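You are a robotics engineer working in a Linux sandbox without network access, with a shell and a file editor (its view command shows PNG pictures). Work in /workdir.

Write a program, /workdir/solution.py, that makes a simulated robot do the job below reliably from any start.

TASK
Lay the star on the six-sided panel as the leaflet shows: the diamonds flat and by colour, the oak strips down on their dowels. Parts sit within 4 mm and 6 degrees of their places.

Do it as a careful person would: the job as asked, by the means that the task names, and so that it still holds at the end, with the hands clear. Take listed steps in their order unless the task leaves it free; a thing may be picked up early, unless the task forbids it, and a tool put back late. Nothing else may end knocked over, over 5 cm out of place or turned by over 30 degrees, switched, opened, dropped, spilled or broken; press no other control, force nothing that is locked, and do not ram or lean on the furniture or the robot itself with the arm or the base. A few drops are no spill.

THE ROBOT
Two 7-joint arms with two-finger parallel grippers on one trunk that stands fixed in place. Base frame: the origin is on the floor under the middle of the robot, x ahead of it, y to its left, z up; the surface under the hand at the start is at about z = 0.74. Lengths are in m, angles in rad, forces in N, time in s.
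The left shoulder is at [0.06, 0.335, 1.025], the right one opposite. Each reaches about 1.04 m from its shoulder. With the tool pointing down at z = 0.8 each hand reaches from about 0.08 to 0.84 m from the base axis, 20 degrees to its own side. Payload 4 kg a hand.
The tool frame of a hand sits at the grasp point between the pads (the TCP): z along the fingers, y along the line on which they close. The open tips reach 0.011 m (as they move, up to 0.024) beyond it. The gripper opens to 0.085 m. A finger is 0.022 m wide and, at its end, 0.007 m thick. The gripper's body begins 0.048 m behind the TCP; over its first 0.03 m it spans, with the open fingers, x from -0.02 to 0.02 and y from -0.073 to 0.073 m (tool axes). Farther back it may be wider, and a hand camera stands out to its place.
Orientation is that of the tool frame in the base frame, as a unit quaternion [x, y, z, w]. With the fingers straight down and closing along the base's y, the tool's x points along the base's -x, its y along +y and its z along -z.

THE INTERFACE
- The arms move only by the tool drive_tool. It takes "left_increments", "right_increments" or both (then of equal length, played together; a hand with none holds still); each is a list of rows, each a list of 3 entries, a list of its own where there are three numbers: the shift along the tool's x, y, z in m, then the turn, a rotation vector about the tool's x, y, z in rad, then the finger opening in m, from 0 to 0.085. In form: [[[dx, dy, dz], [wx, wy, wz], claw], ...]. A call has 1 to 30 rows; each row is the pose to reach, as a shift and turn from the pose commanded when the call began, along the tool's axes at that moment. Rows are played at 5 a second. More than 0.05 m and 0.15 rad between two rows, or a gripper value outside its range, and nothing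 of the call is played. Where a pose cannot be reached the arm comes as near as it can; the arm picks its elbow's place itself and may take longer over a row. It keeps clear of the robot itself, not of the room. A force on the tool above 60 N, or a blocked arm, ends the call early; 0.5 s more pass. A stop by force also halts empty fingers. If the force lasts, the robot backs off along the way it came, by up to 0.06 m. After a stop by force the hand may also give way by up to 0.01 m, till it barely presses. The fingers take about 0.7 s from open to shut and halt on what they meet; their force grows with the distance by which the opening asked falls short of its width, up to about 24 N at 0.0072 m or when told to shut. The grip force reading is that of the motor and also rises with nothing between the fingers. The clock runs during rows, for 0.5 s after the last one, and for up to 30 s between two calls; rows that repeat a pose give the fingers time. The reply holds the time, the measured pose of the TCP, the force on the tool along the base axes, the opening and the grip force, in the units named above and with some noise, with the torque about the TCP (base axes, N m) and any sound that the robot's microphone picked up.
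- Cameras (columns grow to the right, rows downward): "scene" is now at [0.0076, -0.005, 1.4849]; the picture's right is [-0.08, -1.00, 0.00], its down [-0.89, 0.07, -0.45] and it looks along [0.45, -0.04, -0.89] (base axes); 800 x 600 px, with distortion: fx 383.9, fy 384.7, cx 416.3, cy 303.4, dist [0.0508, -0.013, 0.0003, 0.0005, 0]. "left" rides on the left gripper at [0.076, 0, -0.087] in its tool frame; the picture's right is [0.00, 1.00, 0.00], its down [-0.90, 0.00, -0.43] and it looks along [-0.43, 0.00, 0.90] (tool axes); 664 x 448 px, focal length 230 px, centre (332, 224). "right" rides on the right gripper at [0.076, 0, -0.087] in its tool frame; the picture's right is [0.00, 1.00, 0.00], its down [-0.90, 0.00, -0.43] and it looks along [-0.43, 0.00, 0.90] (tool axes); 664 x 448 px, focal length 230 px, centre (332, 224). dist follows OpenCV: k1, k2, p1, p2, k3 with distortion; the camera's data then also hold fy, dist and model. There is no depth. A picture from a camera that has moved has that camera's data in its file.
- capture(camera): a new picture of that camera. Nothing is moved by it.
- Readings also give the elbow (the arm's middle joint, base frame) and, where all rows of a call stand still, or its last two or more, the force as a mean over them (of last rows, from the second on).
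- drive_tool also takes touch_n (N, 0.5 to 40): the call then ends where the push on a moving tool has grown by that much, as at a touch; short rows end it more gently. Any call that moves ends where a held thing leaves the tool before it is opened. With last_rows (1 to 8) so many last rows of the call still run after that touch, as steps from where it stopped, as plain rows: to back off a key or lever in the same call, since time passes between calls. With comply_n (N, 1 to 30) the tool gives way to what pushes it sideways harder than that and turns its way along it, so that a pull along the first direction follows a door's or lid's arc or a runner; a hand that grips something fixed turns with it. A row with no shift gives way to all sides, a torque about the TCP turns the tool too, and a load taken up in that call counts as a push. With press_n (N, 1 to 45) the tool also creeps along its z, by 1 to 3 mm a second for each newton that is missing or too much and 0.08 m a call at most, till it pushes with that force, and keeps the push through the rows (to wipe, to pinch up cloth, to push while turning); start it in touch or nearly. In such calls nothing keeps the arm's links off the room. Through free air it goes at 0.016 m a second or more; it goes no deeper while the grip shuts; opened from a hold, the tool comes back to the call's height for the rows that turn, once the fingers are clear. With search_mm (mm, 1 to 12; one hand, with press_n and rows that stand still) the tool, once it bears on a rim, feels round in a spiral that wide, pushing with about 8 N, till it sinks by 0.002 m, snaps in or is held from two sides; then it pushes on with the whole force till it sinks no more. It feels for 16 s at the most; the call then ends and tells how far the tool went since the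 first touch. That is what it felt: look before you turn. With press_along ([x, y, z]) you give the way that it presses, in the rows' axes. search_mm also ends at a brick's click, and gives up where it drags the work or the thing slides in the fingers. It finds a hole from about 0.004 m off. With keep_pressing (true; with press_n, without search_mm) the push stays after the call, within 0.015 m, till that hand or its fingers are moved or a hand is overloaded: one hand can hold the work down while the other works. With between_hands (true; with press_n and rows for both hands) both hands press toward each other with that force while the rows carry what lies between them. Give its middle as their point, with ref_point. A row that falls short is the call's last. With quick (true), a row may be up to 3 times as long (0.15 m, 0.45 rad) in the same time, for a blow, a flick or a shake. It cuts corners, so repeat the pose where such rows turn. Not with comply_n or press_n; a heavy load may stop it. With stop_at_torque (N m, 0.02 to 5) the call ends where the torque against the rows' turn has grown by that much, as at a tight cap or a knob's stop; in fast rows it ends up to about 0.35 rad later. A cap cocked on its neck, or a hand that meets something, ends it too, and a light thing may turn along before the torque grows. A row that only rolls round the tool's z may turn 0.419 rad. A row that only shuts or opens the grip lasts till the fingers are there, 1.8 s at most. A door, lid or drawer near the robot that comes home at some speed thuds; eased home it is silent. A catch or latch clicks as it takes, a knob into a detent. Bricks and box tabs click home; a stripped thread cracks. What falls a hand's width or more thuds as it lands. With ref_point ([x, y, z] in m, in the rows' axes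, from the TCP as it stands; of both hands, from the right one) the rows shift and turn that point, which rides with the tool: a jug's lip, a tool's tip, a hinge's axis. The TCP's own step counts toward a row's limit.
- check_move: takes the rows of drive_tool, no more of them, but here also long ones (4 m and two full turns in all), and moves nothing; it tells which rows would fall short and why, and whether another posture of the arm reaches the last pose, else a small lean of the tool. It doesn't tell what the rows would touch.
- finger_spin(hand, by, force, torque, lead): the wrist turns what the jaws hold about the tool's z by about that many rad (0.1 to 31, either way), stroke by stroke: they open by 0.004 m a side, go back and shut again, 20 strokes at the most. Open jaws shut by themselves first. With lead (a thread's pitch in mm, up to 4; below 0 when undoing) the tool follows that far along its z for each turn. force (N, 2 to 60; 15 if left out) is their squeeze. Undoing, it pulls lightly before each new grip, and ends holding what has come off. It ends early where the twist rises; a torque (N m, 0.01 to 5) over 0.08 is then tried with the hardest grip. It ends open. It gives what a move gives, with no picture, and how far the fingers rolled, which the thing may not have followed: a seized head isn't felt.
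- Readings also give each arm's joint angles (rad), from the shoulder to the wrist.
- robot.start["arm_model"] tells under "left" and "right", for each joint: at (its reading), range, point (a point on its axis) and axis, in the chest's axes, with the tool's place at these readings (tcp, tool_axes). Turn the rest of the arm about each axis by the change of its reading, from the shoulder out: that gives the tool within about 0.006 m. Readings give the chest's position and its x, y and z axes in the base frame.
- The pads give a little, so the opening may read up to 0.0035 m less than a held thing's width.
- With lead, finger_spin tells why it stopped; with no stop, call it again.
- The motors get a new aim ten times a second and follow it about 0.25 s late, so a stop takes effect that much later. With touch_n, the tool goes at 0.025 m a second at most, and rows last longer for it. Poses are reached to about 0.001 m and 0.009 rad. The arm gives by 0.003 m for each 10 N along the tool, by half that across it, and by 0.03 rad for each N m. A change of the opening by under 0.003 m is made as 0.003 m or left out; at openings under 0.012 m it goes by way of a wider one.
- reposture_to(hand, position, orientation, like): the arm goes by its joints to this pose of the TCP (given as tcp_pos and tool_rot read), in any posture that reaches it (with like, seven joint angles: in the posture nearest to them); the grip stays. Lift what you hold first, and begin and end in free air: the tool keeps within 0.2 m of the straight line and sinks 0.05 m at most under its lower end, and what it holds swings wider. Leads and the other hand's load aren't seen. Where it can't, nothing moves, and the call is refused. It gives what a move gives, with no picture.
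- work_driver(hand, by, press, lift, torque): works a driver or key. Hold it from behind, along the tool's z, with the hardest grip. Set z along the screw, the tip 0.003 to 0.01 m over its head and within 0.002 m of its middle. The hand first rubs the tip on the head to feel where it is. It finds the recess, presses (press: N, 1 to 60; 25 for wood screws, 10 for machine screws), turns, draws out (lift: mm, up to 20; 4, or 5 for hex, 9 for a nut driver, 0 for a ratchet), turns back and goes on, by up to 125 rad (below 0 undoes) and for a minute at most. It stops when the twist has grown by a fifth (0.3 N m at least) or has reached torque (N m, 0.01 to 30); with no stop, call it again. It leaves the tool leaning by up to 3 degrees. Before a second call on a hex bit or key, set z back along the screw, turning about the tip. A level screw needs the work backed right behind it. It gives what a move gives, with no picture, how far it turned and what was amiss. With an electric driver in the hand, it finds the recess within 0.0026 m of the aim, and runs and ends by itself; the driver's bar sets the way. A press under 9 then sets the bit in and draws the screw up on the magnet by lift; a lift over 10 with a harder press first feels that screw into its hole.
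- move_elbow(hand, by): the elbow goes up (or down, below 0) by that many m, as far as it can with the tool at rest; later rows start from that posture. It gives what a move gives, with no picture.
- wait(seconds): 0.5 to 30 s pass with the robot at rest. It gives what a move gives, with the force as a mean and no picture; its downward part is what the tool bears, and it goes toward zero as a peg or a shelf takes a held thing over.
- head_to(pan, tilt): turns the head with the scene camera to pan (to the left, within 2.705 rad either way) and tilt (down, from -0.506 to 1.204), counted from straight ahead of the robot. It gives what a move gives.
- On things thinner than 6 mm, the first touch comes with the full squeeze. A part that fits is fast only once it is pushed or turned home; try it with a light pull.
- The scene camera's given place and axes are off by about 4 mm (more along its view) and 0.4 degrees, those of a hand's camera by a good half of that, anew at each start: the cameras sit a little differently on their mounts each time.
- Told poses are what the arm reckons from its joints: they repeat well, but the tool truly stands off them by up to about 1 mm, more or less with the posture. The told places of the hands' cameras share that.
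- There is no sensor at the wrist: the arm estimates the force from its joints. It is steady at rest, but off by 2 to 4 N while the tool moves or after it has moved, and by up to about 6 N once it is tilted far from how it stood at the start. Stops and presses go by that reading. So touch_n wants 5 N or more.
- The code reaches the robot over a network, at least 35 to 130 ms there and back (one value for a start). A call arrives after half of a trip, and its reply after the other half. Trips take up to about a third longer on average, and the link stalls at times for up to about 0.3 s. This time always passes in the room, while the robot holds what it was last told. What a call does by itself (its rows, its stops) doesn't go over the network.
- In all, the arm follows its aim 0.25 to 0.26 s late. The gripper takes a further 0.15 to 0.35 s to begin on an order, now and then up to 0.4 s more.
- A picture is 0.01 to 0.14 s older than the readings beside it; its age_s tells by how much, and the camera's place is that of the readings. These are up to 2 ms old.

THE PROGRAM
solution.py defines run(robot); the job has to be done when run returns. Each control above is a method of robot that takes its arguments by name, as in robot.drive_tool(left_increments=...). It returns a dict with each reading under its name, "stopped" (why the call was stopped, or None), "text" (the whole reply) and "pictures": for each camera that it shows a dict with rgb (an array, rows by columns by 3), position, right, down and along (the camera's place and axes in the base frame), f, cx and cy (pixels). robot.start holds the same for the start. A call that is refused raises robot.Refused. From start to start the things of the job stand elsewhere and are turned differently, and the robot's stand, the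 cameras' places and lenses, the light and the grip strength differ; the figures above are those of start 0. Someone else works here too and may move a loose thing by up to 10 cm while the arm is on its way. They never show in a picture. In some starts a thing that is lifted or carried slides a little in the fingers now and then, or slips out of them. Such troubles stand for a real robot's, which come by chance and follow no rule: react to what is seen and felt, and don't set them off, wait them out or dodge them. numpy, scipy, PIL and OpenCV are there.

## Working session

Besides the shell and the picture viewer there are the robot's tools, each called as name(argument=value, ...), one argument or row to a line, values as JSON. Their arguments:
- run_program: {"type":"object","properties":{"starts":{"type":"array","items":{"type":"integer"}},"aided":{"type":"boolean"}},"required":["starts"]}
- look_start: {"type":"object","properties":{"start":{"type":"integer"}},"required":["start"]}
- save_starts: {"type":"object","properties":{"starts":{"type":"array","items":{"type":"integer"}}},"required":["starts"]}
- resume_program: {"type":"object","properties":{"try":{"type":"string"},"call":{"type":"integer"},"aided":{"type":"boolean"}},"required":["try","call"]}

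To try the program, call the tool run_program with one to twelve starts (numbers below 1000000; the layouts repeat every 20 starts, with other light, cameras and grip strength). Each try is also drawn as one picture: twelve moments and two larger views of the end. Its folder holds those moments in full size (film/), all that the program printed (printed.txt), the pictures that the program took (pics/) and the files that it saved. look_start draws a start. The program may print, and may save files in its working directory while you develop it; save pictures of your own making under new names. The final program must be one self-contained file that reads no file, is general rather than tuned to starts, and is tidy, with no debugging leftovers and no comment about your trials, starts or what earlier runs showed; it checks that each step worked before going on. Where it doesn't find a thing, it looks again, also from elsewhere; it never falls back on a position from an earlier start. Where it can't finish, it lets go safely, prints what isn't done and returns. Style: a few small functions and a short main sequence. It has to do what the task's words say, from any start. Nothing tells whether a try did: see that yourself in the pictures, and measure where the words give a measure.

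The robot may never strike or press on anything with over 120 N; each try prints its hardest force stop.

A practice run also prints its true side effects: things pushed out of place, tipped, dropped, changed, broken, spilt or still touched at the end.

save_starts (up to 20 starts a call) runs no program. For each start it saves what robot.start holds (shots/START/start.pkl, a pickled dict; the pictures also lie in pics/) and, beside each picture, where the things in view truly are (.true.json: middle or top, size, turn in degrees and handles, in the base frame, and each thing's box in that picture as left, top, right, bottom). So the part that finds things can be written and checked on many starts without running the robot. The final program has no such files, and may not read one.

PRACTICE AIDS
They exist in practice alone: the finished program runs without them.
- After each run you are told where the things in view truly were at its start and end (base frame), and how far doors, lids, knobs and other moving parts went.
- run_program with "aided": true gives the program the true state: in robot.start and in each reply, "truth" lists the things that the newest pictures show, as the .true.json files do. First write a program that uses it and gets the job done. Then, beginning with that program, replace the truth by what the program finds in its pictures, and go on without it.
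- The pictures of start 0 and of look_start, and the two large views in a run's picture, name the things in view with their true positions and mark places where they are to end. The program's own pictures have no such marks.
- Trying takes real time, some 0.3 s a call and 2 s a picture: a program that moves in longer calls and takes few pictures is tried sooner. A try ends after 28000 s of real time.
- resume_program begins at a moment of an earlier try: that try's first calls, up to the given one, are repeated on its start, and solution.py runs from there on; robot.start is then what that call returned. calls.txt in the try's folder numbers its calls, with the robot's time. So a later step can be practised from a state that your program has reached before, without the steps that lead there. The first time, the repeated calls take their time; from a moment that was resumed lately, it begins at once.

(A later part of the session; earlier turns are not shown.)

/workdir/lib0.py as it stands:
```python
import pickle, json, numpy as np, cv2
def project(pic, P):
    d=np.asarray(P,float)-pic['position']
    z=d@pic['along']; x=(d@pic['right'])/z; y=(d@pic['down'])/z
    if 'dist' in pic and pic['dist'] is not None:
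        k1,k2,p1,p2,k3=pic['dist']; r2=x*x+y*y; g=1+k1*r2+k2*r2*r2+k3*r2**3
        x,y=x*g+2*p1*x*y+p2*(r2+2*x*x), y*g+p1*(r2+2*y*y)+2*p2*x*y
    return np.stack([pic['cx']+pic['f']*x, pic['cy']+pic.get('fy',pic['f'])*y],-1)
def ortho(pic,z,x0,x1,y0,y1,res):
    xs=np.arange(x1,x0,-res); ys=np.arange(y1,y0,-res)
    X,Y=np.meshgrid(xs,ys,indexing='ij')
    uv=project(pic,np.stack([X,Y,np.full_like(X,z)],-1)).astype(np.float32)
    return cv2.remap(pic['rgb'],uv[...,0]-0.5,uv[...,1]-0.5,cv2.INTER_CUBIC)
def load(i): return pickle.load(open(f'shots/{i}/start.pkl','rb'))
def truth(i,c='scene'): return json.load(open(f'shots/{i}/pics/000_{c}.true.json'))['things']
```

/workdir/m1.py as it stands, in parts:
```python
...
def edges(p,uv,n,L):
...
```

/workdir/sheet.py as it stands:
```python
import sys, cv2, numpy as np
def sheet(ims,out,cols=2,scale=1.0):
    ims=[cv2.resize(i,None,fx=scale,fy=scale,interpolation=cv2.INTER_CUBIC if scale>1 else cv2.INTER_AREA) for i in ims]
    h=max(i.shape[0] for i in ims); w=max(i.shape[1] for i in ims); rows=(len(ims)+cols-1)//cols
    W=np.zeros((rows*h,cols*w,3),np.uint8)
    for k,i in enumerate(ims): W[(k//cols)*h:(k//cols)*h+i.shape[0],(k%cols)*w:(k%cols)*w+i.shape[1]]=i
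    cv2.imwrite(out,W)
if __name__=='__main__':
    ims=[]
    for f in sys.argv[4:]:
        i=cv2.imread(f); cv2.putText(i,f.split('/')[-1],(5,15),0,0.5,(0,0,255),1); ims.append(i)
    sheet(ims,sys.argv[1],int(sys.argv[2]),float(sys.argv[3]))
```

View /workdir/pics/a.png

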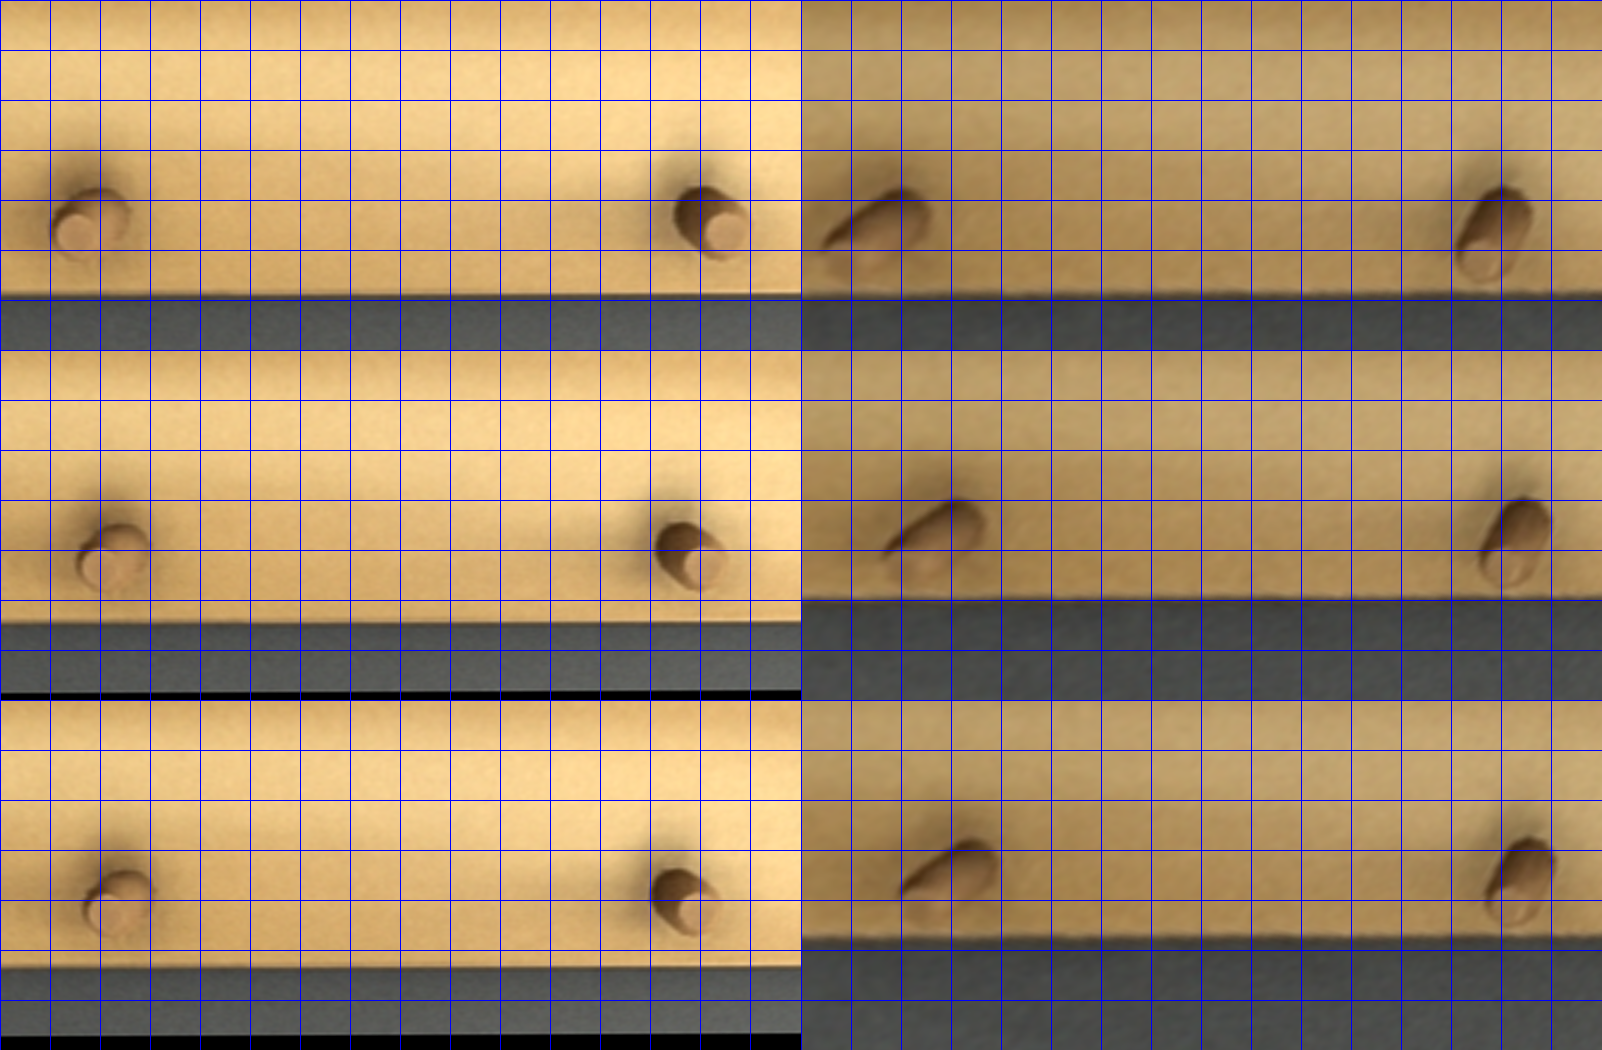

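```bash
cd /workdir; cat > t2.py <<'E'
from lib0 import *
import collections
D=collections.defaultdict(list)
def col(p,P):
    u,v=(project(p,np.array(P))-.5).round().astype(int)
    h,w=p['rgb'].shape[:2]
    if not(3<u<w-3 and 3<v<(h-3 if h>500 else 250)): return None
    return np.median(p['rgb'][v-1:v+2,u-1:u+2].reshape(-1,3),0)
for i in range(20):
    s=load(i); T=truth(i)
    C=np.array([t['centre'] for t in T if t['yaw']==-90 and 'oak' in t['name']]); k=C[:,0].argmin(); 
    ym=np.mean([t['centre'][1] for t in T]); px=C[k,0]-0.088; py=C[k,1]+(-.285 if C[k,1]>ym else .285)
    for c,p in s['pictures'].items():
        ms=[col(p,[px+a,py+b,.749]) for a in(-.11,-.1,.1) for b in(-.115,.115)]; ms=[m for m in ms if m is not None]
        mat=np.median(ms,0)
        if i<20 and c!='left': print(i,c,round(px,3),round(py,3),mat,end=' | ')
        for t in T:
            q=col(p,np.array(t['centre'])+[0,0,.008])
            if q is not None and q.max()>45: D[t['name']].append(np.r_[q,mat])
        for a in np.linspace(-.06,.06,7):
            q=col(p,[px+a,py,.761]); 
            if q is not None: D['panel'].append(np.r_[q,mat])
            q=col(p,[px-.147,py+a,.749]); 
            if q is not None: D['board'].append(np.r_[q,mat])
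            q=col(p,[px+a,py-.52,.74]); 
            if q is not None: D['table'].append(np.r_[q,mat])
    print()
im=np.full((800,1600,3),255,np.uint8)
cols={'panel':(255,0,255),'board':(0,0,0),'table':(128,128,128),'oak edge strip':(0,70,140),'teal diamond':(180,180,0),'blue diamond':(255,0,0),'orange diamond':(0,120,255),'cream diamond':(0,200,0)}
for n,v in D.items():
    v=np.array(v); 
    for j,L in enumerate([np.log(v[:,:3]+1),np.log(v[:,:3]+1)-np.log(v[:,3:]+1)]):
        a,b=L[:,0]-L[:,1],L[:,1]-L[:,2]
        for x,y in zip(a,b): cv2.circle(im,(int(800*j+400+x*400),int(550-y*500)),2,cols[n],-1)
        print(n,j,np.percentile(a,[3,50,97]).round(2),np.percentile(b,[3,50,97]).round(2),np.percentile(L[:,1],[3,50,97]).round(2))
cv2.imwrite('pics/a.png',im)
E
python3 t2.py
```

```text
0 scene 0.484 -0.078 [93.5 91.5 86. ] | 0 right 0.484 -0.078 [83.  83.5 80.5] | 
1 scene 0.584 0.072 [97.5 91.  91. ] | 1 right 0.584 0.072 [108.  112.5 117. ] | 
2 scene 0.534 -0.078 [93.5 90.5 88. ] | 2 right 0.534 -0.078 [88.  93.5 97. ] | 
3 scene 0.534 0.072 [115. 120. 123.] | 3 right 0.534 0.072 [114.  117.5 120.5] | 
4 scene 0.534 -0.078 [98.5 97.5 95. ] | 4 right 0.534 -0.078 [118.  119.5 115.5] | 
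5 scene 0.484 0.072 [93.5 92.5 89. ] | 5 right 0.484 0.072 [89.5 90.  87. ] | 
6 scene 0.484 -0.078 [95.5 96.5 96.5] | 6 right 0.484 -0.078 [103.5 102.5  98.5] | 
7 scene 0.584 -0.078 [111. 118. 116.] | 7 right 0.584 -0.078 [107.  110.  109.5] | 
8 scene 0.534 0.072 [84.5 87.5 90.5] | 8 right 0.534 0.072 [103.  106.  107.5] | 
9 scene 0.584 0.022 [ 96.  98. 100.] | 9 right 0.584 0.022 [82. 86. 87.] | 
10 scene 0.484 -0.128 [104.5 104.5 103.5] | 10 right 0.484 -0.128 [98.5 97.  95.5] | 
11 scene 0.484 -0.128 [102.  104.5 105.5] | 11 right 0.484 -0.128 [101.5 104.5 106. ] | 
12 scene 0.534 0.022 [93.  91.5 90.5] | 12 right 0.534 0.022 [101.  103.5 102.5] | 
13 scene 0.484 -0.128 [81. 83. 87.] | 13 right 0.484 -0.128 [68.5 69.5 69.5] | 
14 scene 0.584 0.022 [87.  89.5 90.5] | 14 right 0.584 0.022 [92.  91.5 91.5] | 
15 scene 0.534 0.072 [91. 89. 87.] | 15 right 0.534 0.072 [89. 88. 85.] | 
16 scene 0.484 -0.078 [93. 94. 93.] | 16 right 0.484 -0.078 [89.  86.  83.5] | 
17 scene 0.534 -0.078 [96.5 97.  95.5] | 17 right 0.534 -0.078 [82. 79. 75.] | 
18 scene 0.484 -0.128 [89.  84.5 75.5] | 18 right 0.484 -0.128 [84.5 82.5 74. ] | 
19 scene 0.484 0.022 [86.  93.5 96.5] | 19 right 0.484 0.022 [91.  95.  92.5] | 
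oak edge strip 0 [0.2  0.34 0.45] [0.31 0.53 0.73] [4.17 4.84 5.21]
oak edge strip 1 [0.2  0.35 0.44] [0.31 0.52 0.69] [-0.51  0.28  0.61]
teal diamond 0 [-0.89 -0.78 -0.61] [-0.06 -0.02  0.07] [5.02 5.21 5.46]
teal diamond 1 [-0.86 -0.77 -0.61] [-0.05 -0.03 -0.01] [0.56 0.63 0.75]
orange diamond 0 [0.34 0.47 0.55] [0.29 0.35 0.47] [4.76 4.96 5.2 ]
orange diamond 1 [0.37 0.49 0.53] [0.29 0.36 0.39] [0.24 0.37 0.46]
blue diamond 0 [-0.23 -0.15 -0.07] [-0.34 -0.29 -0.18] [3.96 4.38 4.81]
blue diamond 1 [-0.19 -0.15 -0.07] [-0.33 -0.3  -0.21] [-0.61 -0.12  0.13]
cream diamond 0 [-0.    0.05  0.11] [0.04 0.2  0.3 ] [5.17 5.43 5.55]
cream diamond 1 [0.   0.06 0.1 ] [0.03 0.19 0.23] [0.61 0.83 0.96]
panel 0 [0.05 0.18 0.26] [0.27 0.36 0.48] [5.01 5.25 5.49]
panel 1 [0.07 0.18 0.24] [0.27 0.35 0.44] [0.55 0.68 0.76]
board 0 [0.16 0.21 0.27] [0.28 0.36 0.47] [4.69 4.92 5.19]
board 1 [0.2  0.22 0.25] [0.3  0.36 0.4 ] [0.25 0.34 0.41]
table 0 [-0.03  0.02  0.07] [0.01 0.06 0.15] [4.99 5.17 5.38]
table 1 [0.01 0.03 0.04] [0.03 0.05 0.07] [0.53 0.61 0.72]
```

View /workdir/pics/a.png

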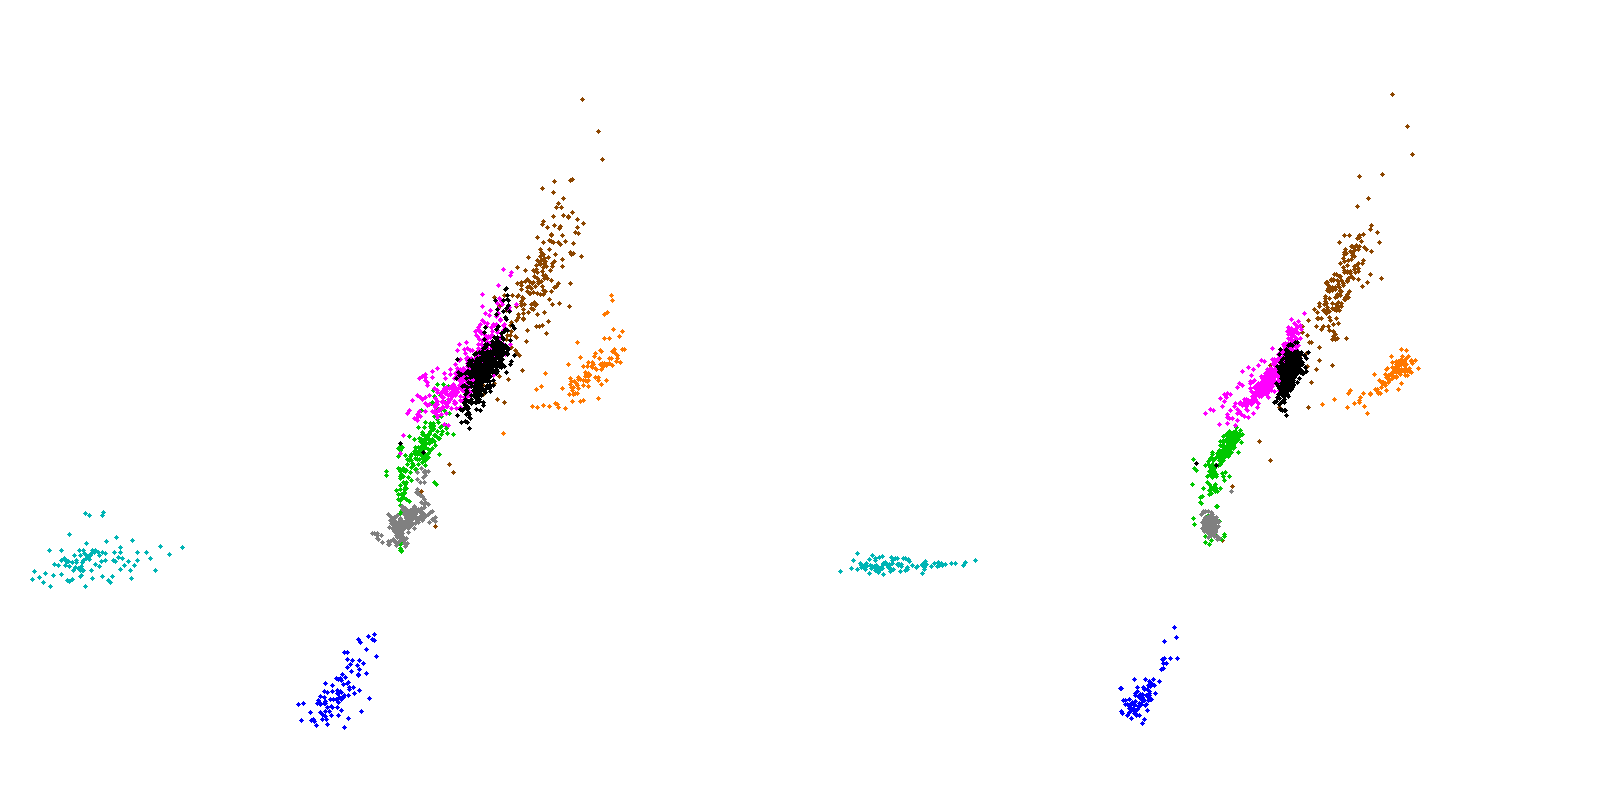

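```bash
mkdir -p /workdir/src; cd /workdir; cat > src/c0.py <<'E'
import cv2
import numpy as np
from scipy.spatial.transform import Rotation

inv, norm = np.linalg.inv, np.linalg.norm
MM = 0.001
THICK = 0.016
DOWN = np.diag([-1.0, 1.0, -1.0, 1.0])


def frame(x=0.0, y=0.0, z=0.0, rx=0.0, ry=0.0, rz=0.0):
    """A 4 x 4 pose from a shift in metres and a rotation vector in degrees."""
    pose = np.eye(4)
    pose[:3, :3] = cv2.Rodrigues(np.radians([rx, ry, rz]))[0]
    pose[:3, 3] = x, y, z
    return pose


def parts_of(pose):
    """The six numbers from which frame() builds this pose."""
    return np.r_[pose[:3, 3], Rotation.from_matrix(pose[:3, :3]).as_rotvec(degrees=True)]


def apply(pose, points):
    return np.asarray(points) @ pose[:3, :3].T + pose[:3, 3]


def yaw_of(pose):
    return np.degrees(np.arctan2(pose[1, 0], pose[0, 0]))


def tip_reach(width):
    return np.sqrt(0.05715 ** 2 - (width / 2 - 0.0047) ** 2) - 0.0328


class Prism:
    """A convex upright solid, with sample points along its edges."""

    def __init__(self, outline, low, high, step=0.002):
        ring = np.array(outline, float)
        n = len(ring)
        top, foot = np.c_[ring, np.full(n, high)], np.c_[ring, np.full(n, low)]
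        sides = np.cross(np.roll(top, -1, 0) - top, [0, 0, 1])
        self.corners = np.r_[top, foot]
        self.normals = np.r_[sides / norm(sides, axis=1)[:, None], [[0, 0, 1], [0, 0, -1]]]
        self.offsets = (self.corners @ self.normals.T).max(0)
        points, along, faces = [], [], []
        for i in range(n):
            j = (i + 1) % n
            for a, b, pair in ((top[i], top[j], (i, n)), (foot[i], foot[j], (i, n + 1)), (top[j], foot[j], (i, j))):
                count = max(int(norm(b - a) / step) - 1, 1)
                points += list(np.linspace(a, b, count + 2)[1:-1])
                along += [(b - a) / norm(b - a)] * count
                faces += [pair] * count
        self.points, self.along, self.faces = np.array(points), np.array(along), np.array(faces)

    def hides(self, pose, eye, points, margin=0.0):
        back = inv(pose)
        start = apply(back, eye)
        gap = self.offsets + margin - self.normals @ start
        rate = (apply(back, points) - start) @ self.normals.T
        reach = gap / np.where(abs(rate) < 1e-9, 1e-9, rate)
        enter = np.where(rate < 0, reach, 0).max(1)
        return enter < np.where(rate >= 0, reach, 1).min(1).clip(None, 1)


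def box(x0, x1, y0, y1, z0, z1):
    return Prism([(x0, y0), (x1, y0), (x1, y1), (x0, y1)], z0, z1, 1.0)


def hexagon(radius):
    angles = np.radians(30 + 60 * np.arange(6))
    return radius * np.c_[np.cos(angles), np.sin(angles)]


PANEL = Prism(hexagon(0.1147), -0.012, 0, 0.003)
DIAMOND = Prism([(0.041, 0), (0, 0.0237), (-0.041, 0), (0, -0.0237)], -0.008, 0.008)
STRIP = Prism([(0.057, 0.008), (-0.057, 0.008), (-0.0478, -0.008), (0.0478, -0.008)], -0.008, 0.008)


def gripper_solids(width):
    tip, y = tip_reach(width), width / 2
    solids = [box(-0.02, 0.02, -0.075, 0.075, -0.1, -0.045)]
    for s in (1, -1):
        for x, wide, z in ((0.011, 0.0075, tip), (0.013, 0.014, tip - 0.02), (0.02, 0.035, tip - 0.04)):
            solids.append(box(-x, x, *sorted((s * y, s * (y + wide))), -0.06, z))
    return solids


class View:
    def __init__(self, picture, mount=np.eye(4), tool=None, width=0.0):
        self.told = np.eye(4)
        axes = np.c_[picture["right"], picture["down"], picture["along"]]
        self.told[:3, :3] = Rotation.from_matrix(axes).as_matrix()
        self.told[:3, 3] = picture["position"]
        self.pose = self.told @ mount
        self.focal = np.array([picture["f"], picture.get("fy", picture["f"])])
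        self.centre = np.array([picture["cx"], picture["cy"]]) - 0.5
        self.radial = picture.get("dist", [0, 0])[:2]
        self.rgb = picture["rgb"]
        self.image = cv2.GaussianBlur(self.rgb.astype(np.float32), (0, 0), 0.6)
        self.tool, self.width = tool, width
        self.blockers = [(solid, tool, 0.0012) for solid in gripper_solids(width)] if tool is not None else []

    def pixels(self, local):
        flat = local[..., :2] / np.maximum(local[..., 2:], 0.01)
        r2 = np.minimum((flat ** 2).sum(-1, keepdims=True), 3)
        return flat * (1 + self.radial[0] * r2 + self.radial[1] * r2 ** 2) * self.focal + self.centre

    def project(self, points):
        return self.pixels(apply(inv(self.pose), points))

    def sees(self, points, others=()):
        uv = self.project(points)
        seen = ((uv > 4) & (uv < np.array(self.rgb.shape[1::-1]) - 5)).all(1)
        for solid, pose, margin in [*self.blockers, *others]:
            seen &= ~solid.hides(pose, self.pose[:3, 3], points, margin)
        return seen


def sample(image, uv):
    uv = np.asarray(uv, np.float32)
    return cv2.remap(image, uv[..., 0], uv[..., 1], cv2.INTER_LINEAR, borderMode=cv2.BORDER_REPLICATE)


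def match_edges(view, shape, seen_as, reach, others=()):
    """Edge points of a shape (pose in the camera's frame), their normals in the picture, and the edges found there."""
    eye = inv(seen_as)[:3, 3]
    facing = (shape.normals @ eye - shape.offsets) / (eye @ eye) * view.focal[0] * THICK
    keep = (facing[shape.faces] > 1.5).any(1)
    keep &= view.sees(apply(view.pose @ seen_as, shape.points), others)
    points = shape.points[keep]
    if len(points) < 2:
        return np.zeros((0, 3)), np.zeros((0, 2)), np.zeros((0, 2)), np.zeros(0)
    uv = view.pixels(apply(seen_as, points))
    along = view.pixels(apply(seen_as, points + MM * shape.along[keep])) - uv
    along /= norm(along, axis=1)[:, None] + 1e-9
    across = along[:, ::-1] * [-1, 1]
    steps = np.arange(-reach - 1, reach + 1.01, 0.5)
    line = uv[:, None] + steps[:, None] * across[:, None]
    profile = sum(sample(view.image, line + k * along[:, None]) for k in (-1.3, 0, 1.3)) / 3
    slope = norm(profile[:, 2:] - profile[:, :-2], axis=2) / (profile[:, 1:-1].max(2) + 60)
    before, mid, after = slope[:, :-2], slope[:, 1:-1], slope[:, 2:]
    peaks = np.where((mid >= before) & (mid > after), np.minimum(mid, 0.08 + 0.1 * mid), 0)
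    peaks *= np.exp(-(steps[2:-2] / reach) ** 2)
    at = np.arange(len(points)), peaks.argmax(1)
    shift = steps[2:-2][at[1]] + 0.25 * ((before - after) / (before - 2 * mid + after - 1e-9))[at].clip(-1, 1)
    strength = np.where(peaks[at] > 0, (mid[at] - 0.012) / 0.03, 0).clip(0, 1)
    return points, across, uv + shift[:, None] * across, strength


def fit_edges(sights, spread, reaches=(6, 4, 2.5, 2)):
    """sights: (view, shape, function from unknowns to pose in the camera's frame, hiders)."""
    spread = np.array(spread, float)
    x = np.zeros(len(spread))
    for reach in reaches:
        found = [match_edges(view, shape, model(x), reach, others) for view, shape, model, others in sights]
        strength = np.concatenate([f[3] for f in found])

        def misses(values):
            return np.concatenate([((view.pixels(apply(model(values), f[0])) - f[2]) * f[1]).sum(1)
                                   for (view, _, model, _), f in zip(sights, found)])
        miss = misses(x)
        slopes = np.array([(misses(x + 0.01 * step) - miss) / 0.01 for step in np.diag(spread)]).T
        change = np.zeros(len(x))
        for scale in (reach / 2, reach / 4, reach / 5, reach / 5):
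            weight = strength / (1 + ((miss + slopes @ change) / scale) ** 2) / (reach / 2) ** 2
            change = np.linalg.solve(slopes.T * weight @ slopes + np.eye(len(x)), -slopes.T @ (weight * miss) - x / spread)
        x = x + change * spread
    support = strength * np.exp(-(misses(x) / 0.8) ** 2)
    return x, support.sum() / max(len(support), 20)


def fit_pose(views, shape, guess, spread, reaches=(6, 4, 2.5, 2), others=()):
    sights = [(view, shape, lambda x, seen=inv(view.pose) @ guess: seen @ frame(*x), others) for view in views]
    x, support = fit_edges(sights, spread, reaches)
    return guess @ frame(*x), support


class Hand:
    def __init__(self, robot, side):
        self.robot, self.side, self.reply = robot, side, robot.start
        self.opening, self.mount = 0.085, np.eye(4)
        self.least_yaw = -30 if side == "left" else -55

    def read(self, name):
        return np.array(self.reply[f"{self.side}_{name}"])

    @property
    def pose(self):
        pose = frame(*self.read("tcp_pos"))
        pose[:3, :3] = Rotation.from_quat(self.read("tool_rot")).as_matrix()
        return pose

    def unwrap(self, pose):
        yaw = (yaw_of(pose @ DOWN) - self.least_yaw) % 360 + self.least_yaw
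        return np.r_[pose[:3, 3], parts_of(frame(rz=-yaw) @ pose @ DOWN)[3:], yaw]

    def move(self, *goals, opening=None, step=0.04, dwell=1, **options):
        self.opening = self.opening if opening is None else opening
        path, here = [], self.unwrap(self.pose)
        for goal in map(self.unwrap, goals):
            way = goal - here
            count = int(max(norm(way[:3]) / step, (norm(way[3:6]) + abs(way[6])) / 8)) + 1
            path += [frame(*p[:3], rz=p[6]) @ frame(0, 0, 0, *p[3:6]) @ DOWN for p in np.linspace(here, goal, count + 1)[1:]]
            here = goal
        path += path[-1:] * dwell
        for chunk in np.array_split(np.array(path), (len(path) + 20) // 21):
            rows = [parts_of(inv(self.pose) @ pose) for pose in chunk]
            rows = [[row[:3].tolist(), np.radians(row[3:]).tolist(), float(self.opening)] for row in rows]
            self.reply = self.robot.drive_tool(**{f"{self.side}_increments": rows}, **options)
            if self.reply["stopped"]:
                return False
        return True

    def look(self):
        picture = self.robot.capture(camera=self.side)["pictures"][self.side]
        return View(picture, self.mount, self.pose, float(self.read("width")))
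E
cat > src/e1.py <<'E'

import pickle
np.set_printoptions(precision=2, suppress=True, linewidth=170)
def at(x,y,z,yaw=0): return frame(x,y,z,rz=yaw)@DOWN
def mm(T): return parts_of(T)*[1e3,1e3,1e3,1,1,1]
def run(robot):
    L,R=Hand(robot,'left'),Hand(robot,'right'); h=R
    def st(tag): print(tag,mm(h.pose@DOWN),'F',h.read('wrist_force'),'w',h.read('width'),h.read('finger_force'),'j7',h.read('joint angles')[6],(h.reply['stopped'] or '')[:70])
    L.move(at(.45,.35,1.0)); 
    px,py=.4844,-.0785
    views=[]
    for yaw in (0,90,180,270,-45):
        d=.04*np.array([np.cos(np.radians(yaw)),np.sin(np.radians(yaw))])
        h.move(at(px+d[0],py+d[1],.87,yaw)); st('cal'); views.append(h.look()); print(h.read('joint angles'))
    g=frame(px,py,.761)
    x,s=fit_edges([(v,PANEL,lambda x,v=v: inv(v.told@frame(*x[6:]))@g@frame(*x[:6]),()) for v in views],[.01,.01,1e-5,.1,.1,3,.003,.003,.003,.3,.3,.3],(12,8,4,2,2))
    print(x*([1e3]*3+[1]*3)*2 if 0 else x*np.array(([1e3]*3+[1]*3)*2),s); h.mount=frame(*x[6:]); panel=g@frame(*x[:6])
    for w in (0,.016,.041,.085):
        h.move(at(px,py,.795),opening=w,dwell=4); st('above')
        h.move(at(px,py,.76),step=.001,touch_n=5); st('touch %g'%w)
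    h.move(at(px,py,.80),opening=0.016)
    print('fine')
    for k in range(3):
        goal=at(px+.01*k,py+.007*k,.80-.002*k,3*k)
        for i in range(4):
            h.move(goal); print(mm(inv(goal)@h.pose))
    h.move(at(px,py,.85),at(.572,-.363,.85,90),opening=.04); v=h.look()
    pose,s=fit_pose([v],STRIP,frame(.572,-.363,.757,rz=-90),[.003,.003,.001,1,1,3]); print(mm(pose),s)
    grasp=pose@frame(z=.008-.007+tip_reach(.016),rz=180)@DOWN
    h.move(grasp@frame(z=-.02),grasp,step=.02); st('down')
    h.move(grasp,opening=0,dwell=0); st('shut')
    held=inv(h.pose)@pose
    h.move(grasp@frame(z=-.04),step=.02); st('lift')
    v=h.look(); p,s=fit_pose([v],STRIP,h.pose@held,[.004,.001,.003,1,5,1]); print('held',mm(held),mm(inv(h.pose)@p),s); held=inv(h.pose)@p
    h.move(at(.5,-.2,.95,0),at(.42,-.05,1.1,0)@frame(rx=80)); st('show')
    L.move(at(.40,.17,1.1,0)@frame(rx=-80)); L.look()
    L.move(at(.40,.08,1.1,0)@frame(rx=-80)); L.look()
    L.move(at(.45,.35,1.0));h.move(at(.5,-.1,.95,90))
    slot=frame(.0913,0,.008,rz=-90)
    for z in (.025,.014):
        for i in range(2): h.move(frame(z=z)@panel@slot@inv(held))
        v=h.look(); p,s=fit_pose([v],STRIP,h.pose@held,[.004,.001,.003,1,5,1],(4,2.5,2)); held=inv(h.pose)@p
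        panel,s2=fit_pose([v],PANEL,panel,[.002,.002,.001,.2,.2,.5],(4,2,2),[(STRIP,p,.001)])
        print('held',mm(held),s,'panel',mm(panel),s2,'rel',mm(inv(panel@slot)@p))
    for i in range(2): h.move(frame(z=.012)@panel@slot@inv(held)); print(mm(inv(panel@slot)@h.pose@held))
    for z in range(14):
        h.reply=robot.drive_tool(right_increments=[[[0,0,.001],[0,0,0],0]]*3); print(z,mm(inv(panel@slot)@h.pose@held),h.read('wrist_force'))
        if h.read('wrist_force')[2]>25: break
    h.look()
    h.move(h.pose,opening=.026,dwell=3); h.move(h.pose@frame(z=-.04)); v=h.look()
    panel,s2=fit_pose([v],PANEL,panel,[.002,.002,.001,.2,.2,.5],(4,2,2),[(STRIP,panel@slot,.001)])
    p,s=fit_pose([v],STRIP,panel@slot,[.002,.002,.005,3,3,3]); print('rel',mm(inv(panel@slot)@p),s,mm(panel))
E
cat src/c0.py src/e1.py > solution.py
```

```text
(no output)
```

run_program(
  starts=[0],
)

```text
start 0: the program crashed; ended at 9 s after 9 calls; force stops 0; side effects: none; picture: runs/003_start0/film.png
truly, at the start (base frame, m): oak edge strip middle [0.617, -0.293, 0.757], turned -90.0 degrees; oak edge strip middle [0.639, 0.114, 0.757], turned -134.0 degrees; oak edge strip middle [0.617, -0.433, 0.757], turned -90.0 degrees; oak edge strip middle [0.635, 0.324, 0.757], turned 90.0 degrees; oak edge strip middle [0.572, -0.363, 0.757], turned -90.0 degrees; oak edge strip middle [0.572, 0.207, 0.757], turned -90.0 degrees; teal diamond middle [0.49, -0.273, 0.757], turned -6.0 degrees; orange diamond middle [0.385, 0.212, 0.757], turned 1.0 degrees; blue diamond middle [0.536, 0.322, 0.757], turned -135.0 degrees; teal diamond middle [0.359, -0.512, 0.756], turned 173.0 degrees; orange diamond middle [0.332, 0.127, 0.757], turned -62.0 degrees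; blue diamond middle [0.49, -0.368, 0.757], turned 3.0 degrees; cream diamond middle [0.37, -0.306, 0.757], turned 113.0 degrees; cream diamond middle [0.369, -0.417, 0.757], turned 69.0 degrees; cream diamond middle [0.382, 0.345, 0.757], turned 61.0 degrees; cream diamond middle [0.517, 0.092, 0.757], turned 84.0 degrees
truly, at the end (base frame, m): oak edge strip middle [0.617, -0.293, 0.757], turned -90.0 degrees; oak edge strip middle [0.639, 0.114, 0.757], turned -134.0 degrees; oak edge strip middle [0.617, -0.433, 0.757], turned -90.0 degrees; oak edge strip middle [0.635, 0.324, 0.757], turned 90.0 degrees; oak edge strip middle [0.572, -0.363, 0.757], turned -90.0 degrees; oak edge strip middle [0.572, 0.207, 0.757], turned -90.0 degrees; teal diamond middle [0.49, -0.273, 0.757], turned -6.0 degrees; orange diamond middle [0.385, 0.212, 0.757], turned 1.0 degrees; blue diamond middle [0.536, 0.322, 0.757], turned -135.0 degrees; orange diamond middle [0.332, 0.127, 0.757], turned -62.0 degrees; blue diamond middle [0.49, -0.368, 0.757], turned 3.0 degrees; cream diamond middle [0.37, -0.306, 0.757], turned 113.0 degrees; cream diamond middle [0.369, -0.417, 0.757], turned 69.0 degrees; cream diamond middle [0.382, 0.345, 0.757], turned 61.0 degrees; cream diamond middle [0.517, 0.092, 0.757], turned 84.0 degrees; cream diamond middle [0.49, 0.212, 0.757], turned -1.0 degrees
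cal [523.9  -78.1  869.8   -0.11   0.11   0.  ] F [ 2.4 -1.1  0.3] w 0.0853 0.2 j7 1.948 
[-0.07  1.02 -1.21  1.44  0.96  1.33  1.95]
cal [487.2  -41.6  869.7    0.25  -0.13  84.08] F [ 0.9 -2.6  0.3] w 0.0853 0.2 j7 3.065 
[ 0.04  1.54 -1.99  1.5   1.57  1.99  3.06]
cal [486.5  -41.5  869.8    0.13  -0.13  84.09] F [ 0.  -1.2  0.6] w 0.0853 0.0 j7 3.06 
[ 0.06  1.57 -2.05  1.5   1.61  2.05  3.06]
Traceback (most recent call last):
  File "solution.py", line 232, in run
    h.move(at(px+d[0],py+d[1],.87,yaw)); st('cal'); views.append(h.look()); print(h.read('joint angles'))
    ~~~~~~^^^^^^^^^^^^^^^^^^^^^^^^^^^^^
  File "solution.py", line 211, in move
    self.reply = self.robot.drive_tool(**{f"{self.side}_increments": rows}, **options)
                 ~~~~~~~~~~~~~~~~~~~~~^^^^^^^^^^^^^^^^^^^^^^^^^^^^^^^^^^^^^^^^^^^^^^^^
Refused: row 1 steps farther than a row can; nothing moved
```

```bash
cd /workdir; sed -i 's/self.least_yaw = -30 if side == "left" else -55/self.least_yaw = -70 if side == "left" else -290/' src/c0.py
python3 - <<'E'
s=open('src/e1.py').read()
s=s.replace("for yaw in (0,90,180,270,-45):","for yaw in (45,-45,-135,-225):")
s=s.replace("    px,py=.4844,-.0785\n","""    px,py=.4844,-.0785
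    for y in (-.55,-.35,-.1,.15):
        for x in (.33,.55,.68):
            h.move(at(x,y,.86,-60)); print(x,y,h.read('joint angles'),h.read('elbow'),mm(inv(at(x,y,.86,-60))@h.pose),h.reply['stopped'])
""").replace("L.move(at(.45,.35,1.0)); ","L.move(at(.45,.45,1.0,30)); ")
s=s.replace("h.move(at(px,py,.85),at(.572,-.363,.85,90)","h.move(at(px,py,.85),at(.572,-.363,.85,-90)").replace("rz=180)@DOWN","rz=0)@DOWN").replace("at(.5,-.1,.95,90)","at(.5,-.1,.95,-90)")
open('src/e1.py','w').write(s)
E
cat src/c0.py src/e1.py > solution.py
```

```text
(no output)
```

run_program(
  starts=[0],
  aided=true,
)

```text
start 0: the program ran to its end; ended at 127 s after 84 calls; force stops 0; side effects: none; picture: runs/004_start0/film.png
truly, at the start (base frame, m): oak edge strip middle [0.617, -0.293, 0.757], turned -90.0 degrees; oak edge strip middle [0.639, 0.114, 0.757], turned -134.0 degrees; oak edge strip middle [0.617, -0.433, 0.757], turned -90.0 degrees; oak edge strip middle [0.635, 0.324, 0.757], turned 90.0 degrees; oak edge strip middle [0.572, -0.363, 0.757], turned -90.0 degrees; oak edge strip middle [0.572, 0.207, 0.757], turned -90.0 degrees; teal diamond middle [0.49, -0.273, 0.757], turned -6.0 degrees; orange diamond middle [0.385, 0.212, 0.757], turned 1.0 degrees; blue diamond middle [0.536, 0.322, 0.757], turned -135.0 degrees; teal diamond middle [0.359, -0.512, 0.756], turned 173.0 degrees; orange diamond middle [0.332, 0.127, 0.757], turned -62.0 degrees; blue diamond middle [0.49, -0.368, 0.757], turned 3.0 degrees; cream diamond middle [0.37, -0.306, 0.757], turned 113.0 degrees; cream diamond middle [0.369, -0.417, 0.757], turned 69.0 degrees; cream diamond middle [0.382, 0.345, 0.757], turned 61.0 degrees; cream diamond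 middle [0.517, 0.092, 0.757], turned 84.0 degrees
truly, at the end (base frame, m): oak edge strip middle [0.617, -0.293, 0.757], turned -90.0 degrees; oak edge strip middle [0.639, 0.114, 0.757], turned -134.0 degrees; oak edge strip middle [0.617, -0.433, 0.757], turned -90.0 degrees; oak edge strip middle [0.635, 0.324, 0.757], turned 90.0 degrees; oak edge strip middle [0.427, -0.24, 0.757], turned -8.0 degrees; oak edge strip middle [0.572, 0.207, 0.757], turned -90.0 degrees; teal diamond middle [0.492, -0.278, 0.757], turned -8.0 degrees; orange diamond middle [0.385, 0.212, 0.757], turned 1.0 degrees; blue diamond middle [0.536, 0.322, 0.757], turned -135.0 degrees; teal diamond middle [0.359, -0.512, 0.756], turned 172.0 degrees; orange diamond middle [0.332, 0.127, 0.757], turned -62.0 degrees; blue diamond middle [0.49, -0.368, 0.757], turned 3.0 degrees; cream diamond middle [0.37, -0.306, 0.757], turned 113.0 degrees; cream diamond middle [0.369, -0.417, 0.757], turned 69.0 degrees; cream diamond middle [0.382, 0.345, 0.757], turned 61.0 degrees; cream diamond middle [0.517, 0.092, 0.757], turned 84.0 degrees
11]
[ 0.7   0.5   0.7  -0.11  0.34  0.34]
[-0.1   0.3  -0.3  -0.11 -0.11 -0.11]
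[ 0.21 -0.19  0.   -0.23 -0.12 -0.32]
[ 0.12 -0.29 -0.1   0.35 -0.11  0.25]
[-0.31  0.18 -0.1  -0.01  0.34  0.14]
[-0.71  0.26 -0.1   0.   -0.11 -0.21]
[ 0.48 -0.75  0.8   0.01 -0.11  0.16]
[-0.06  0.6  -0.9   0.01 -0.23  0.16]
[ 0.13  0.72  0.   -0.13  0.34 -0.31]
[-0.29 -1.04  0.2   0.01 -0.11  0.27]
[ 571.17 -362.68  756.82   -0.02    0.12  -90.11] 0.9058009144539161
down [ 571.5  -362.5   782.     -0.38    0.13  -90.16] F [0.  0.1 1.7] w 0.04 0.1 j7 1.021 
shut [ 571.3  -363.2   781.8     0.25    0.13  -90.16] F [ 2.  -2.1 -1.3] w 0.0158 24.1 j7 1.023 
lift [ 571.   -362.7   822.8     0.25    0.13  -90.16] F [0.6 0.8 0.1] w 0.0158 23.7 j7 1.063 
held [  0.41  -0.17  24.98   0.07 179.82   0.27] [ -1.25  -0.33  26.54  -0.79 178.89  -0.59] 0.7441432100486233
show [ 437.1   -80.1  1068.3   -63.34    0.     -0.24] F [ 4.4 -0.6 -0.8] w 0.0158 23.5 j7 2.854 
held [ -1.52   0.82  28.45  -0.25 178.13  -0.28] 0.8419575231732223 panel [483.81 -78.07 761.22  -0.05  -0.    -0.12] 0.9667288099732524 rel [  24.82 -134.58  282.04  -45.83  -49.63   80.15]
held [ -1.45   0.6   28.16  -0.07 178.    -0.18] 0.8410938414171306 panel [483.73 -77.89 761.17  -0.05  -0.    -0.04] 0.9627662945162927 rel [  24.04 -132.5   279.79  -44.83  -49.02   79.7 ]
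[  23.04 -131.4   278.72  -44.51  -48.71   79.82]
[  22.92 -131.6   277.5   -44.26  -48.08   79.51]
0 [  22.82 -131.6   276.4   -44.26  -48.08   79.51] [ 5.5  0.7 -0.9]
1 [  24.02 -131.6   276.3   -44.26  -48.08   79.51] [ 3.3 -0.2 -2.3]
2 [  25.22 -131.5   276.2   -44.26  -48.08   79.51] [ 3.2 -0.6 -1.8]
3 [  26.21 -131.3   275.4   -44.26  -48.08   79.51] [ 3.2 -0.4  0.7]
4 [  27.01 -131.6   275.6   -44.26  -48.08   79.51] [2.1 0.4 0.2]
5 [  27.81 -131.6   274.4   -44.26  -48.08   79.51] [ 1.7 -0.9  0.7]
6 [  28.61 -131.6   273.8   -44.26  -48.08   79.51] [ 1.9 -1.3 -1. ]
7 [  29.51 -131.6   273.6   -44.26  -48.08   79.51] [ 4.2 -0.4 -0.2]
8 [  30.51 -131.39  273.    -44.26  -48.08   79.51] [ 4.  -0.5 -0.1]
9 [  31.71 -131.79  272.2   -44.26  -48.08   79.51] [ 3.2  0.7 -0.1]
10 [  31.71 -131.79  272.2   -44.26  -48.08   79.51] [3.1 0.5 0. ]
11 [  32.91 -131.49  271.5   -44.26  -48.08   79.51] [ 2.7 -2.1 -0.6]
12 [  33.81 -131.49  270.59  -44.26  -48.08   79.51] [ 3.1 -1.8 -1.1]
13 [  35.11 -131.79  270.39  -44.26  -48.08   79.51] [ 3.1 -1.4 -1.7]
rel [-0.78  0.82  2.52 -3.8  -1.48  3.15] 0.22247734921490356 [483.59 -77.75 761.34  -0.06  -0.01  -0.02]
```

```bash
cd /workdir; d=$(ls -d runs/* | tail -1); cat $d/printed.txt; ls $d/pics/*.png
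```

```text
0.33 -0.55 [-1.51  0.79 -1.29  2.07  0.92  1.04  1.84] [ 0.07 -0.63  1.32] [ 0.   -0.81  0.1   0.17  0.3  -0.16] None
0.55 -0.55 [-0.96  1.01 -1.13  1.42  0.93  1.29  1.85] [ 0.26 -0.63  1.25] [-0.31  0.74 -0.7  -0.02 -0.26 -0.1 ] None
0.68 -0.55 [-0.64  1.18 -1.03  0.81  0.93  1.49  2.05] [ 0.37 -0.57  1.19] [-0.57 -0.21 -1.2  -0.06 -0.1   0.26] None
0.33 -0.35 [-1.02  0.63 -1.32  2.3   0.84  0.87  1.22] [ 0.18 -0.54  1.37] [-0.48 -0.97  0.2   0.    0.   -0.1 ] None
0.55 -0.35 [-0.64  0.93 -1.11  1.59  0.88  1.19  1.43] [ 0.32 -0.54  1.28] [ 0.51  0.52  0.6   0.11  0.2  -0.1 ] None
0.68 -0.35 [-0.41  1.11 -1.05  1.04  0.91  1.41  1.64] [ 0.4  -0.49  1.22] [-0.67 -0.04 -1.2  -0.11 -0.2   0.41] None
0.33 -0.1 [-0.07  0.68 -1.13  2.06  0.8   0.92  0.58] [ 0.32 -0.36  1.36] [-0.77 -2.06 -0.2  -0.1   0.06 -0.16] None
0.55 -0.1 [-0.07  0.98 -1.04  1.4   0.85  1.24  1.05] [ 0.4  -0.36  1.26] [ 0.24 -0.21  0.2   0.02  0.26 -0.1 ] None
0.68 -0.1 [ 0.09  1.17 -0.96  0.78  0.86  1.48  1.4 ] [ 0.45 -0.3   1.19] [ 0.36  0.78  0.3   0.14 -0.21 -0.16] None
0.33 0.15 [ 0.58  0.97 -0.99  1.36  0.82  1.24  0.46] [ 0.35 -0.15  1.27] [ 0.82  0.59 -0.3  -0.1   0.06  0.1 ] None
0.55 0.15 [ 0.57  1.22 -0.94  0.6   0.85  1.54  1.05] [ 0.4  -0.13  1.17] [-0.7   0.41 -0.2  -0.04  0.16  0.1 ] None
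0.68 0.15 [ 0.7   1.36 -0.89  0.08  0.87  1.72  1.33] [ 0.38 -0.07  1.12] [ 36.89 -68.3    1.    -0.45   0.13  -0.16] None
cal [512.1  -50.1  871.2   -0.47  -0.24  44.77] F [ 1.9 -0.6 -1. ] w 0.0853 0.0 j7 2.637 
[-0.02  1.07 -1.28  1.43  1.04  1.4   2.64]
cal [ 513.2  -106.2   869.5    -0.12    0.24  -44.92] F [ 2.4 -0.7 -1.1] w 0.0853 0.0 j7 1.279 
[-0.08  0.89 -1.01  1.53  0.79  1.18  1.28]
cal [ 455.9  -106.7   870.4     0.15    0.15 -135.23] F [ 3.5 -0.1 -0.1] w 0.0853 0.0 j7 -0.15 
[ 0.08  0.64 -0.66  1.73  0.47  0.93 -0.15]
cal [455.3  -50.2  869.2    0.15   0.   135.08] F [ 1.8 -1.6  0.2] w 0.0853 0.0 j7 -1.532 
[ 0.47  0.61 -0.22  1.63  0.16  0.92 -1.53]
[-0.34  0.02  0.   -0.04 -0.01 -0.01  1.01  1.53  0.4   0.09 -0.   -0.04] 0.9343351457987911
above [484.1  -78.4  794.9    0.     0.34   0.11] F [ 1.  -1.2  0. ] w 0.0 19.3 j7 1.805 
touch 0 [484.5  -79.   785.     0.     0.23   0.11] F [ 0.6 -0.1  0.7] w 0.0 19.6 j7 1.798 stopped in row 13 (right hand): the force on the tool changed by as mu
above [484.1  -78.4  794.9    0.    -0.34   0.11] F [1.1 0.  0.8] w 0.0158 0.0 j7 1.796 
touch 0.016 [485.   -78.2  785.1    0.    -0.23   0.11] F [1. 0. 2.] w 0.0158 0.3 j7 1.791 stopped in row 13 (right hand): the force on the tool changed by as mu
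above [484.   -78.2  794.9    0.     0.34  -0.34] F [-1.6  0.6  0.2] w 0.0407 0.0 j7 1.803 
touch 0.041 [484.2  -79.2  784.4    0.    -0.11  -0.34] F [ 1.6 -1.4  0. ] w 0.0407 0.0 j7 1.785 stopped in row 13 (right hand): the force on the tool changed by as mu
above [484.1  -77.8  795.3    0.     0.11   0.23] F [ 1.2 -1.1 -0.5] w 0.085 0.0 j7 1.808 
touch 0.085 [484.3  -78.5  771.8    0.     0.11  -0.34] F [ 1.  -0.1  0.1] w 0.0853 0.4 j7 1.78 stopped in row 10 (right hand): the force on the tool changed by as mu
fine
[-0.1  -0.4  -0.4  -0.11 -0.11 -0.11]
[-0.2  -0.3  -0.4   0.46 -0.11 -0.11]
[ 0.7   0.5   0.7  -0.11  0.34  0.34]
[-0.1   0.3  -0.3  -0.11 -0.11 -0.11]
[ 0.21 -0.19  0.   -0.23 -0.12 -0.32]
[ 0.12 -0.29 -0.1   0.35 -0.11  0.25]
[-0.31  0.18 -0.1  -0.01  0.34  0.14]
[-0.71  0.26 -0.1   0.   -0.11 -0.21]
[ 0.48 -0.75  0.8   0.01 -0.11  0.16]
[-0.06  0.6  -0.9   0.01 -0.23  0.16]
[ 0.13  0.72  0.   -0.13  0.34 -0.31]
[-0.29 -1.04  0.2   0.01 -0.11  0.27]
[ 571.17 -362.68  756.82   -0.02    0.12  -90.11] 0.9058009144539161
down [ 571.5  -362.5   782.     -0.38    0.13  -90.16] F [0.  0.1 1.7] w 0.04 0.1 j7 1.021 
shut [ 571.3  -363.2   781.8     0.25    0.13  -90.16] F [ 2.  -2.1 -1.3] w 0.0158 24.1 j7 1.023 
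lift [ 571.   -362.7   822.8     0.25    0.13  -90.16] F [0.6 0.8 0.1] w 0.0158 23.7 j7 1.063 
held [  0.41  -0.17  24.98   0.07 179.82   0.27] [ -1.25  -0.33  26.54  -0.79 178.89  -0.59] 0.7441432100486233
show [ 437.1   -80.1  1068.3   -63.34    0.     -0.24] F [ 4.4 -0.6 -0.8] w 0.0158 23.5 j7 2.854 
held [ -1.52   0.82  28.45  -0.25 178.13  -0.28] 0.8419575231732223 panel [483.81 -78.07 761.22  -0.05  -0.    -0.12] 0.9667288099732524 rel [  24.82 -134.58  282.04  -45.83  -49.63   80.15]
held [ -1.45   0.6   28.16  -0.07 178.    -0.18] 0.8410938414171306 panel [483.73 -77.89 761.17  -0.05  -0.    -0.04] 0.9627662945162927 rel [  24.04 -132.5   279.79  -44.83  -49.02   79.7 ]
[  23.04 -131.4   278.72  -44.51  -48.71   79.82]
[  22.92 -131.6   277.5   -44.26  -48.08   79.51]
0 [  22.82 -131.6   276.4   -44.26  -48.08   79.51] [ 5.5  0.7 -0.9]
1 [  24.02 -131.6   276.3   -44.26  -48.08   79.51] [ 3.3 -0.2 -2.3]
2 [  25.22 -131.5   276.2   -44.26  -48.08   79.51] [ 3.2 -0.6 -1.8]
3 [  26.21 -131.3   275.4   -44.26  -48.08   79.51] [ 3.2 -0.4  0.7]
4 [  27.01 -131.6   275.6   -44.26  -48.08   79.51] [2.1 0.4 0.2]
5 [  27.81 -131.6   274.4   -44.26  -48.08   79.51] [ 1.7 -0.9  0.7]
6 [  28.61 -131.6   273.8   -44.26  -48.08   79.51] [ 1.9 -1.3 -1. ]
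7 [  29.51 -131.6   273.6   -44.26  -48.08   79.51] [ 4.2 -0.4 -0.2]
8 [  30.51 -131.39  273.    -44.26  -48.08   79.51] [ 4.  -0.5 -0.1]
9 [  31.71 -131.79  272.2   -44.26  -48.08   79.51] [ 3.2  0.7 -0.1]
10 [  31.71 -131.79  272.2   -44.26  -48.08   79.51] [3.1 0.5 0. ]
11 [  32.91 -131.49  271.5   -44.26  -48.08   79.51] [ 2.7 -2.1 -0.6]
12 [  33.81 -131.49  270.59  -44.26  -48.08   79.51] [ 3.1 -1.8 -1.1]
13 [  35.11 -131.79  270.39  -44.26  -48.08   79.51] [ 3.1 -1.4 -1.7]
rel [-0.78  0.82  2.52 -3.8  -1.48  3.15] 0.22247734921490356 [483.59 -77.75 761.34  -0.06  -0.01  -0.02]
runs/004_start0/pics/000_left.png
runs/004_start0/pics/000_right.png
runs/004_start0/pics/000_scene.png
runs/004_start0/pics/020_right.png
runs/004_start0/pics/022_right.png
runs/004_start0/pics/025_right.png
runs/004_start0/pics/027_right.png
runs/004_start0/pics/059_right.png
runs/004_start0/pics/063_right.png
runs/004_start0/pics/069_left.png
runs/004_start0/pics/071_left.png
runs/004_start0/pics/076_right.png
runs/004_start0/pics/080_right.png
runs/004_start0/pics/100_right.png
runs/004_start0/pics/103_right.png
```

```bash
cd /workdir; d=runs/004_start0; python3 sheet.py pics/a.png 2 1.0 $d/pics/059_right.png $d/pics/063_right.png $d/pics/069_left.png $d/pics/071_left.png $d/pics/076_right.png $(ls $d/film/*.png | sed -n 10p); sed -n 44,66p $d/calls.txt
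```

```text
44 83.5 s drive_tool
45 87.1 s drive_tool
46 87.2 s capture
47 89.0 s drive_tool
48 90.2 s drive_tool
49 91.6 s drive_tool
50 91.6 s capture
51 94.6 s drive_tool
52 98.2 s drive_tool
53 99.8 s drive_tool
54 99.9 s capture
55 100.7 s drive_tool
56 100.7 s capture
57 102.7 s drive_tool
58 103.5 s drive_tool
59 104.2 s drive_tool
60 105.0 s drive_tool
61 105.1 s capture
62 105.9 s drive_tool
63 106.7 s drive_tool
64 106.7 s capture
65 107.7 s drive_tool
66 108.5 s drive_tool
```

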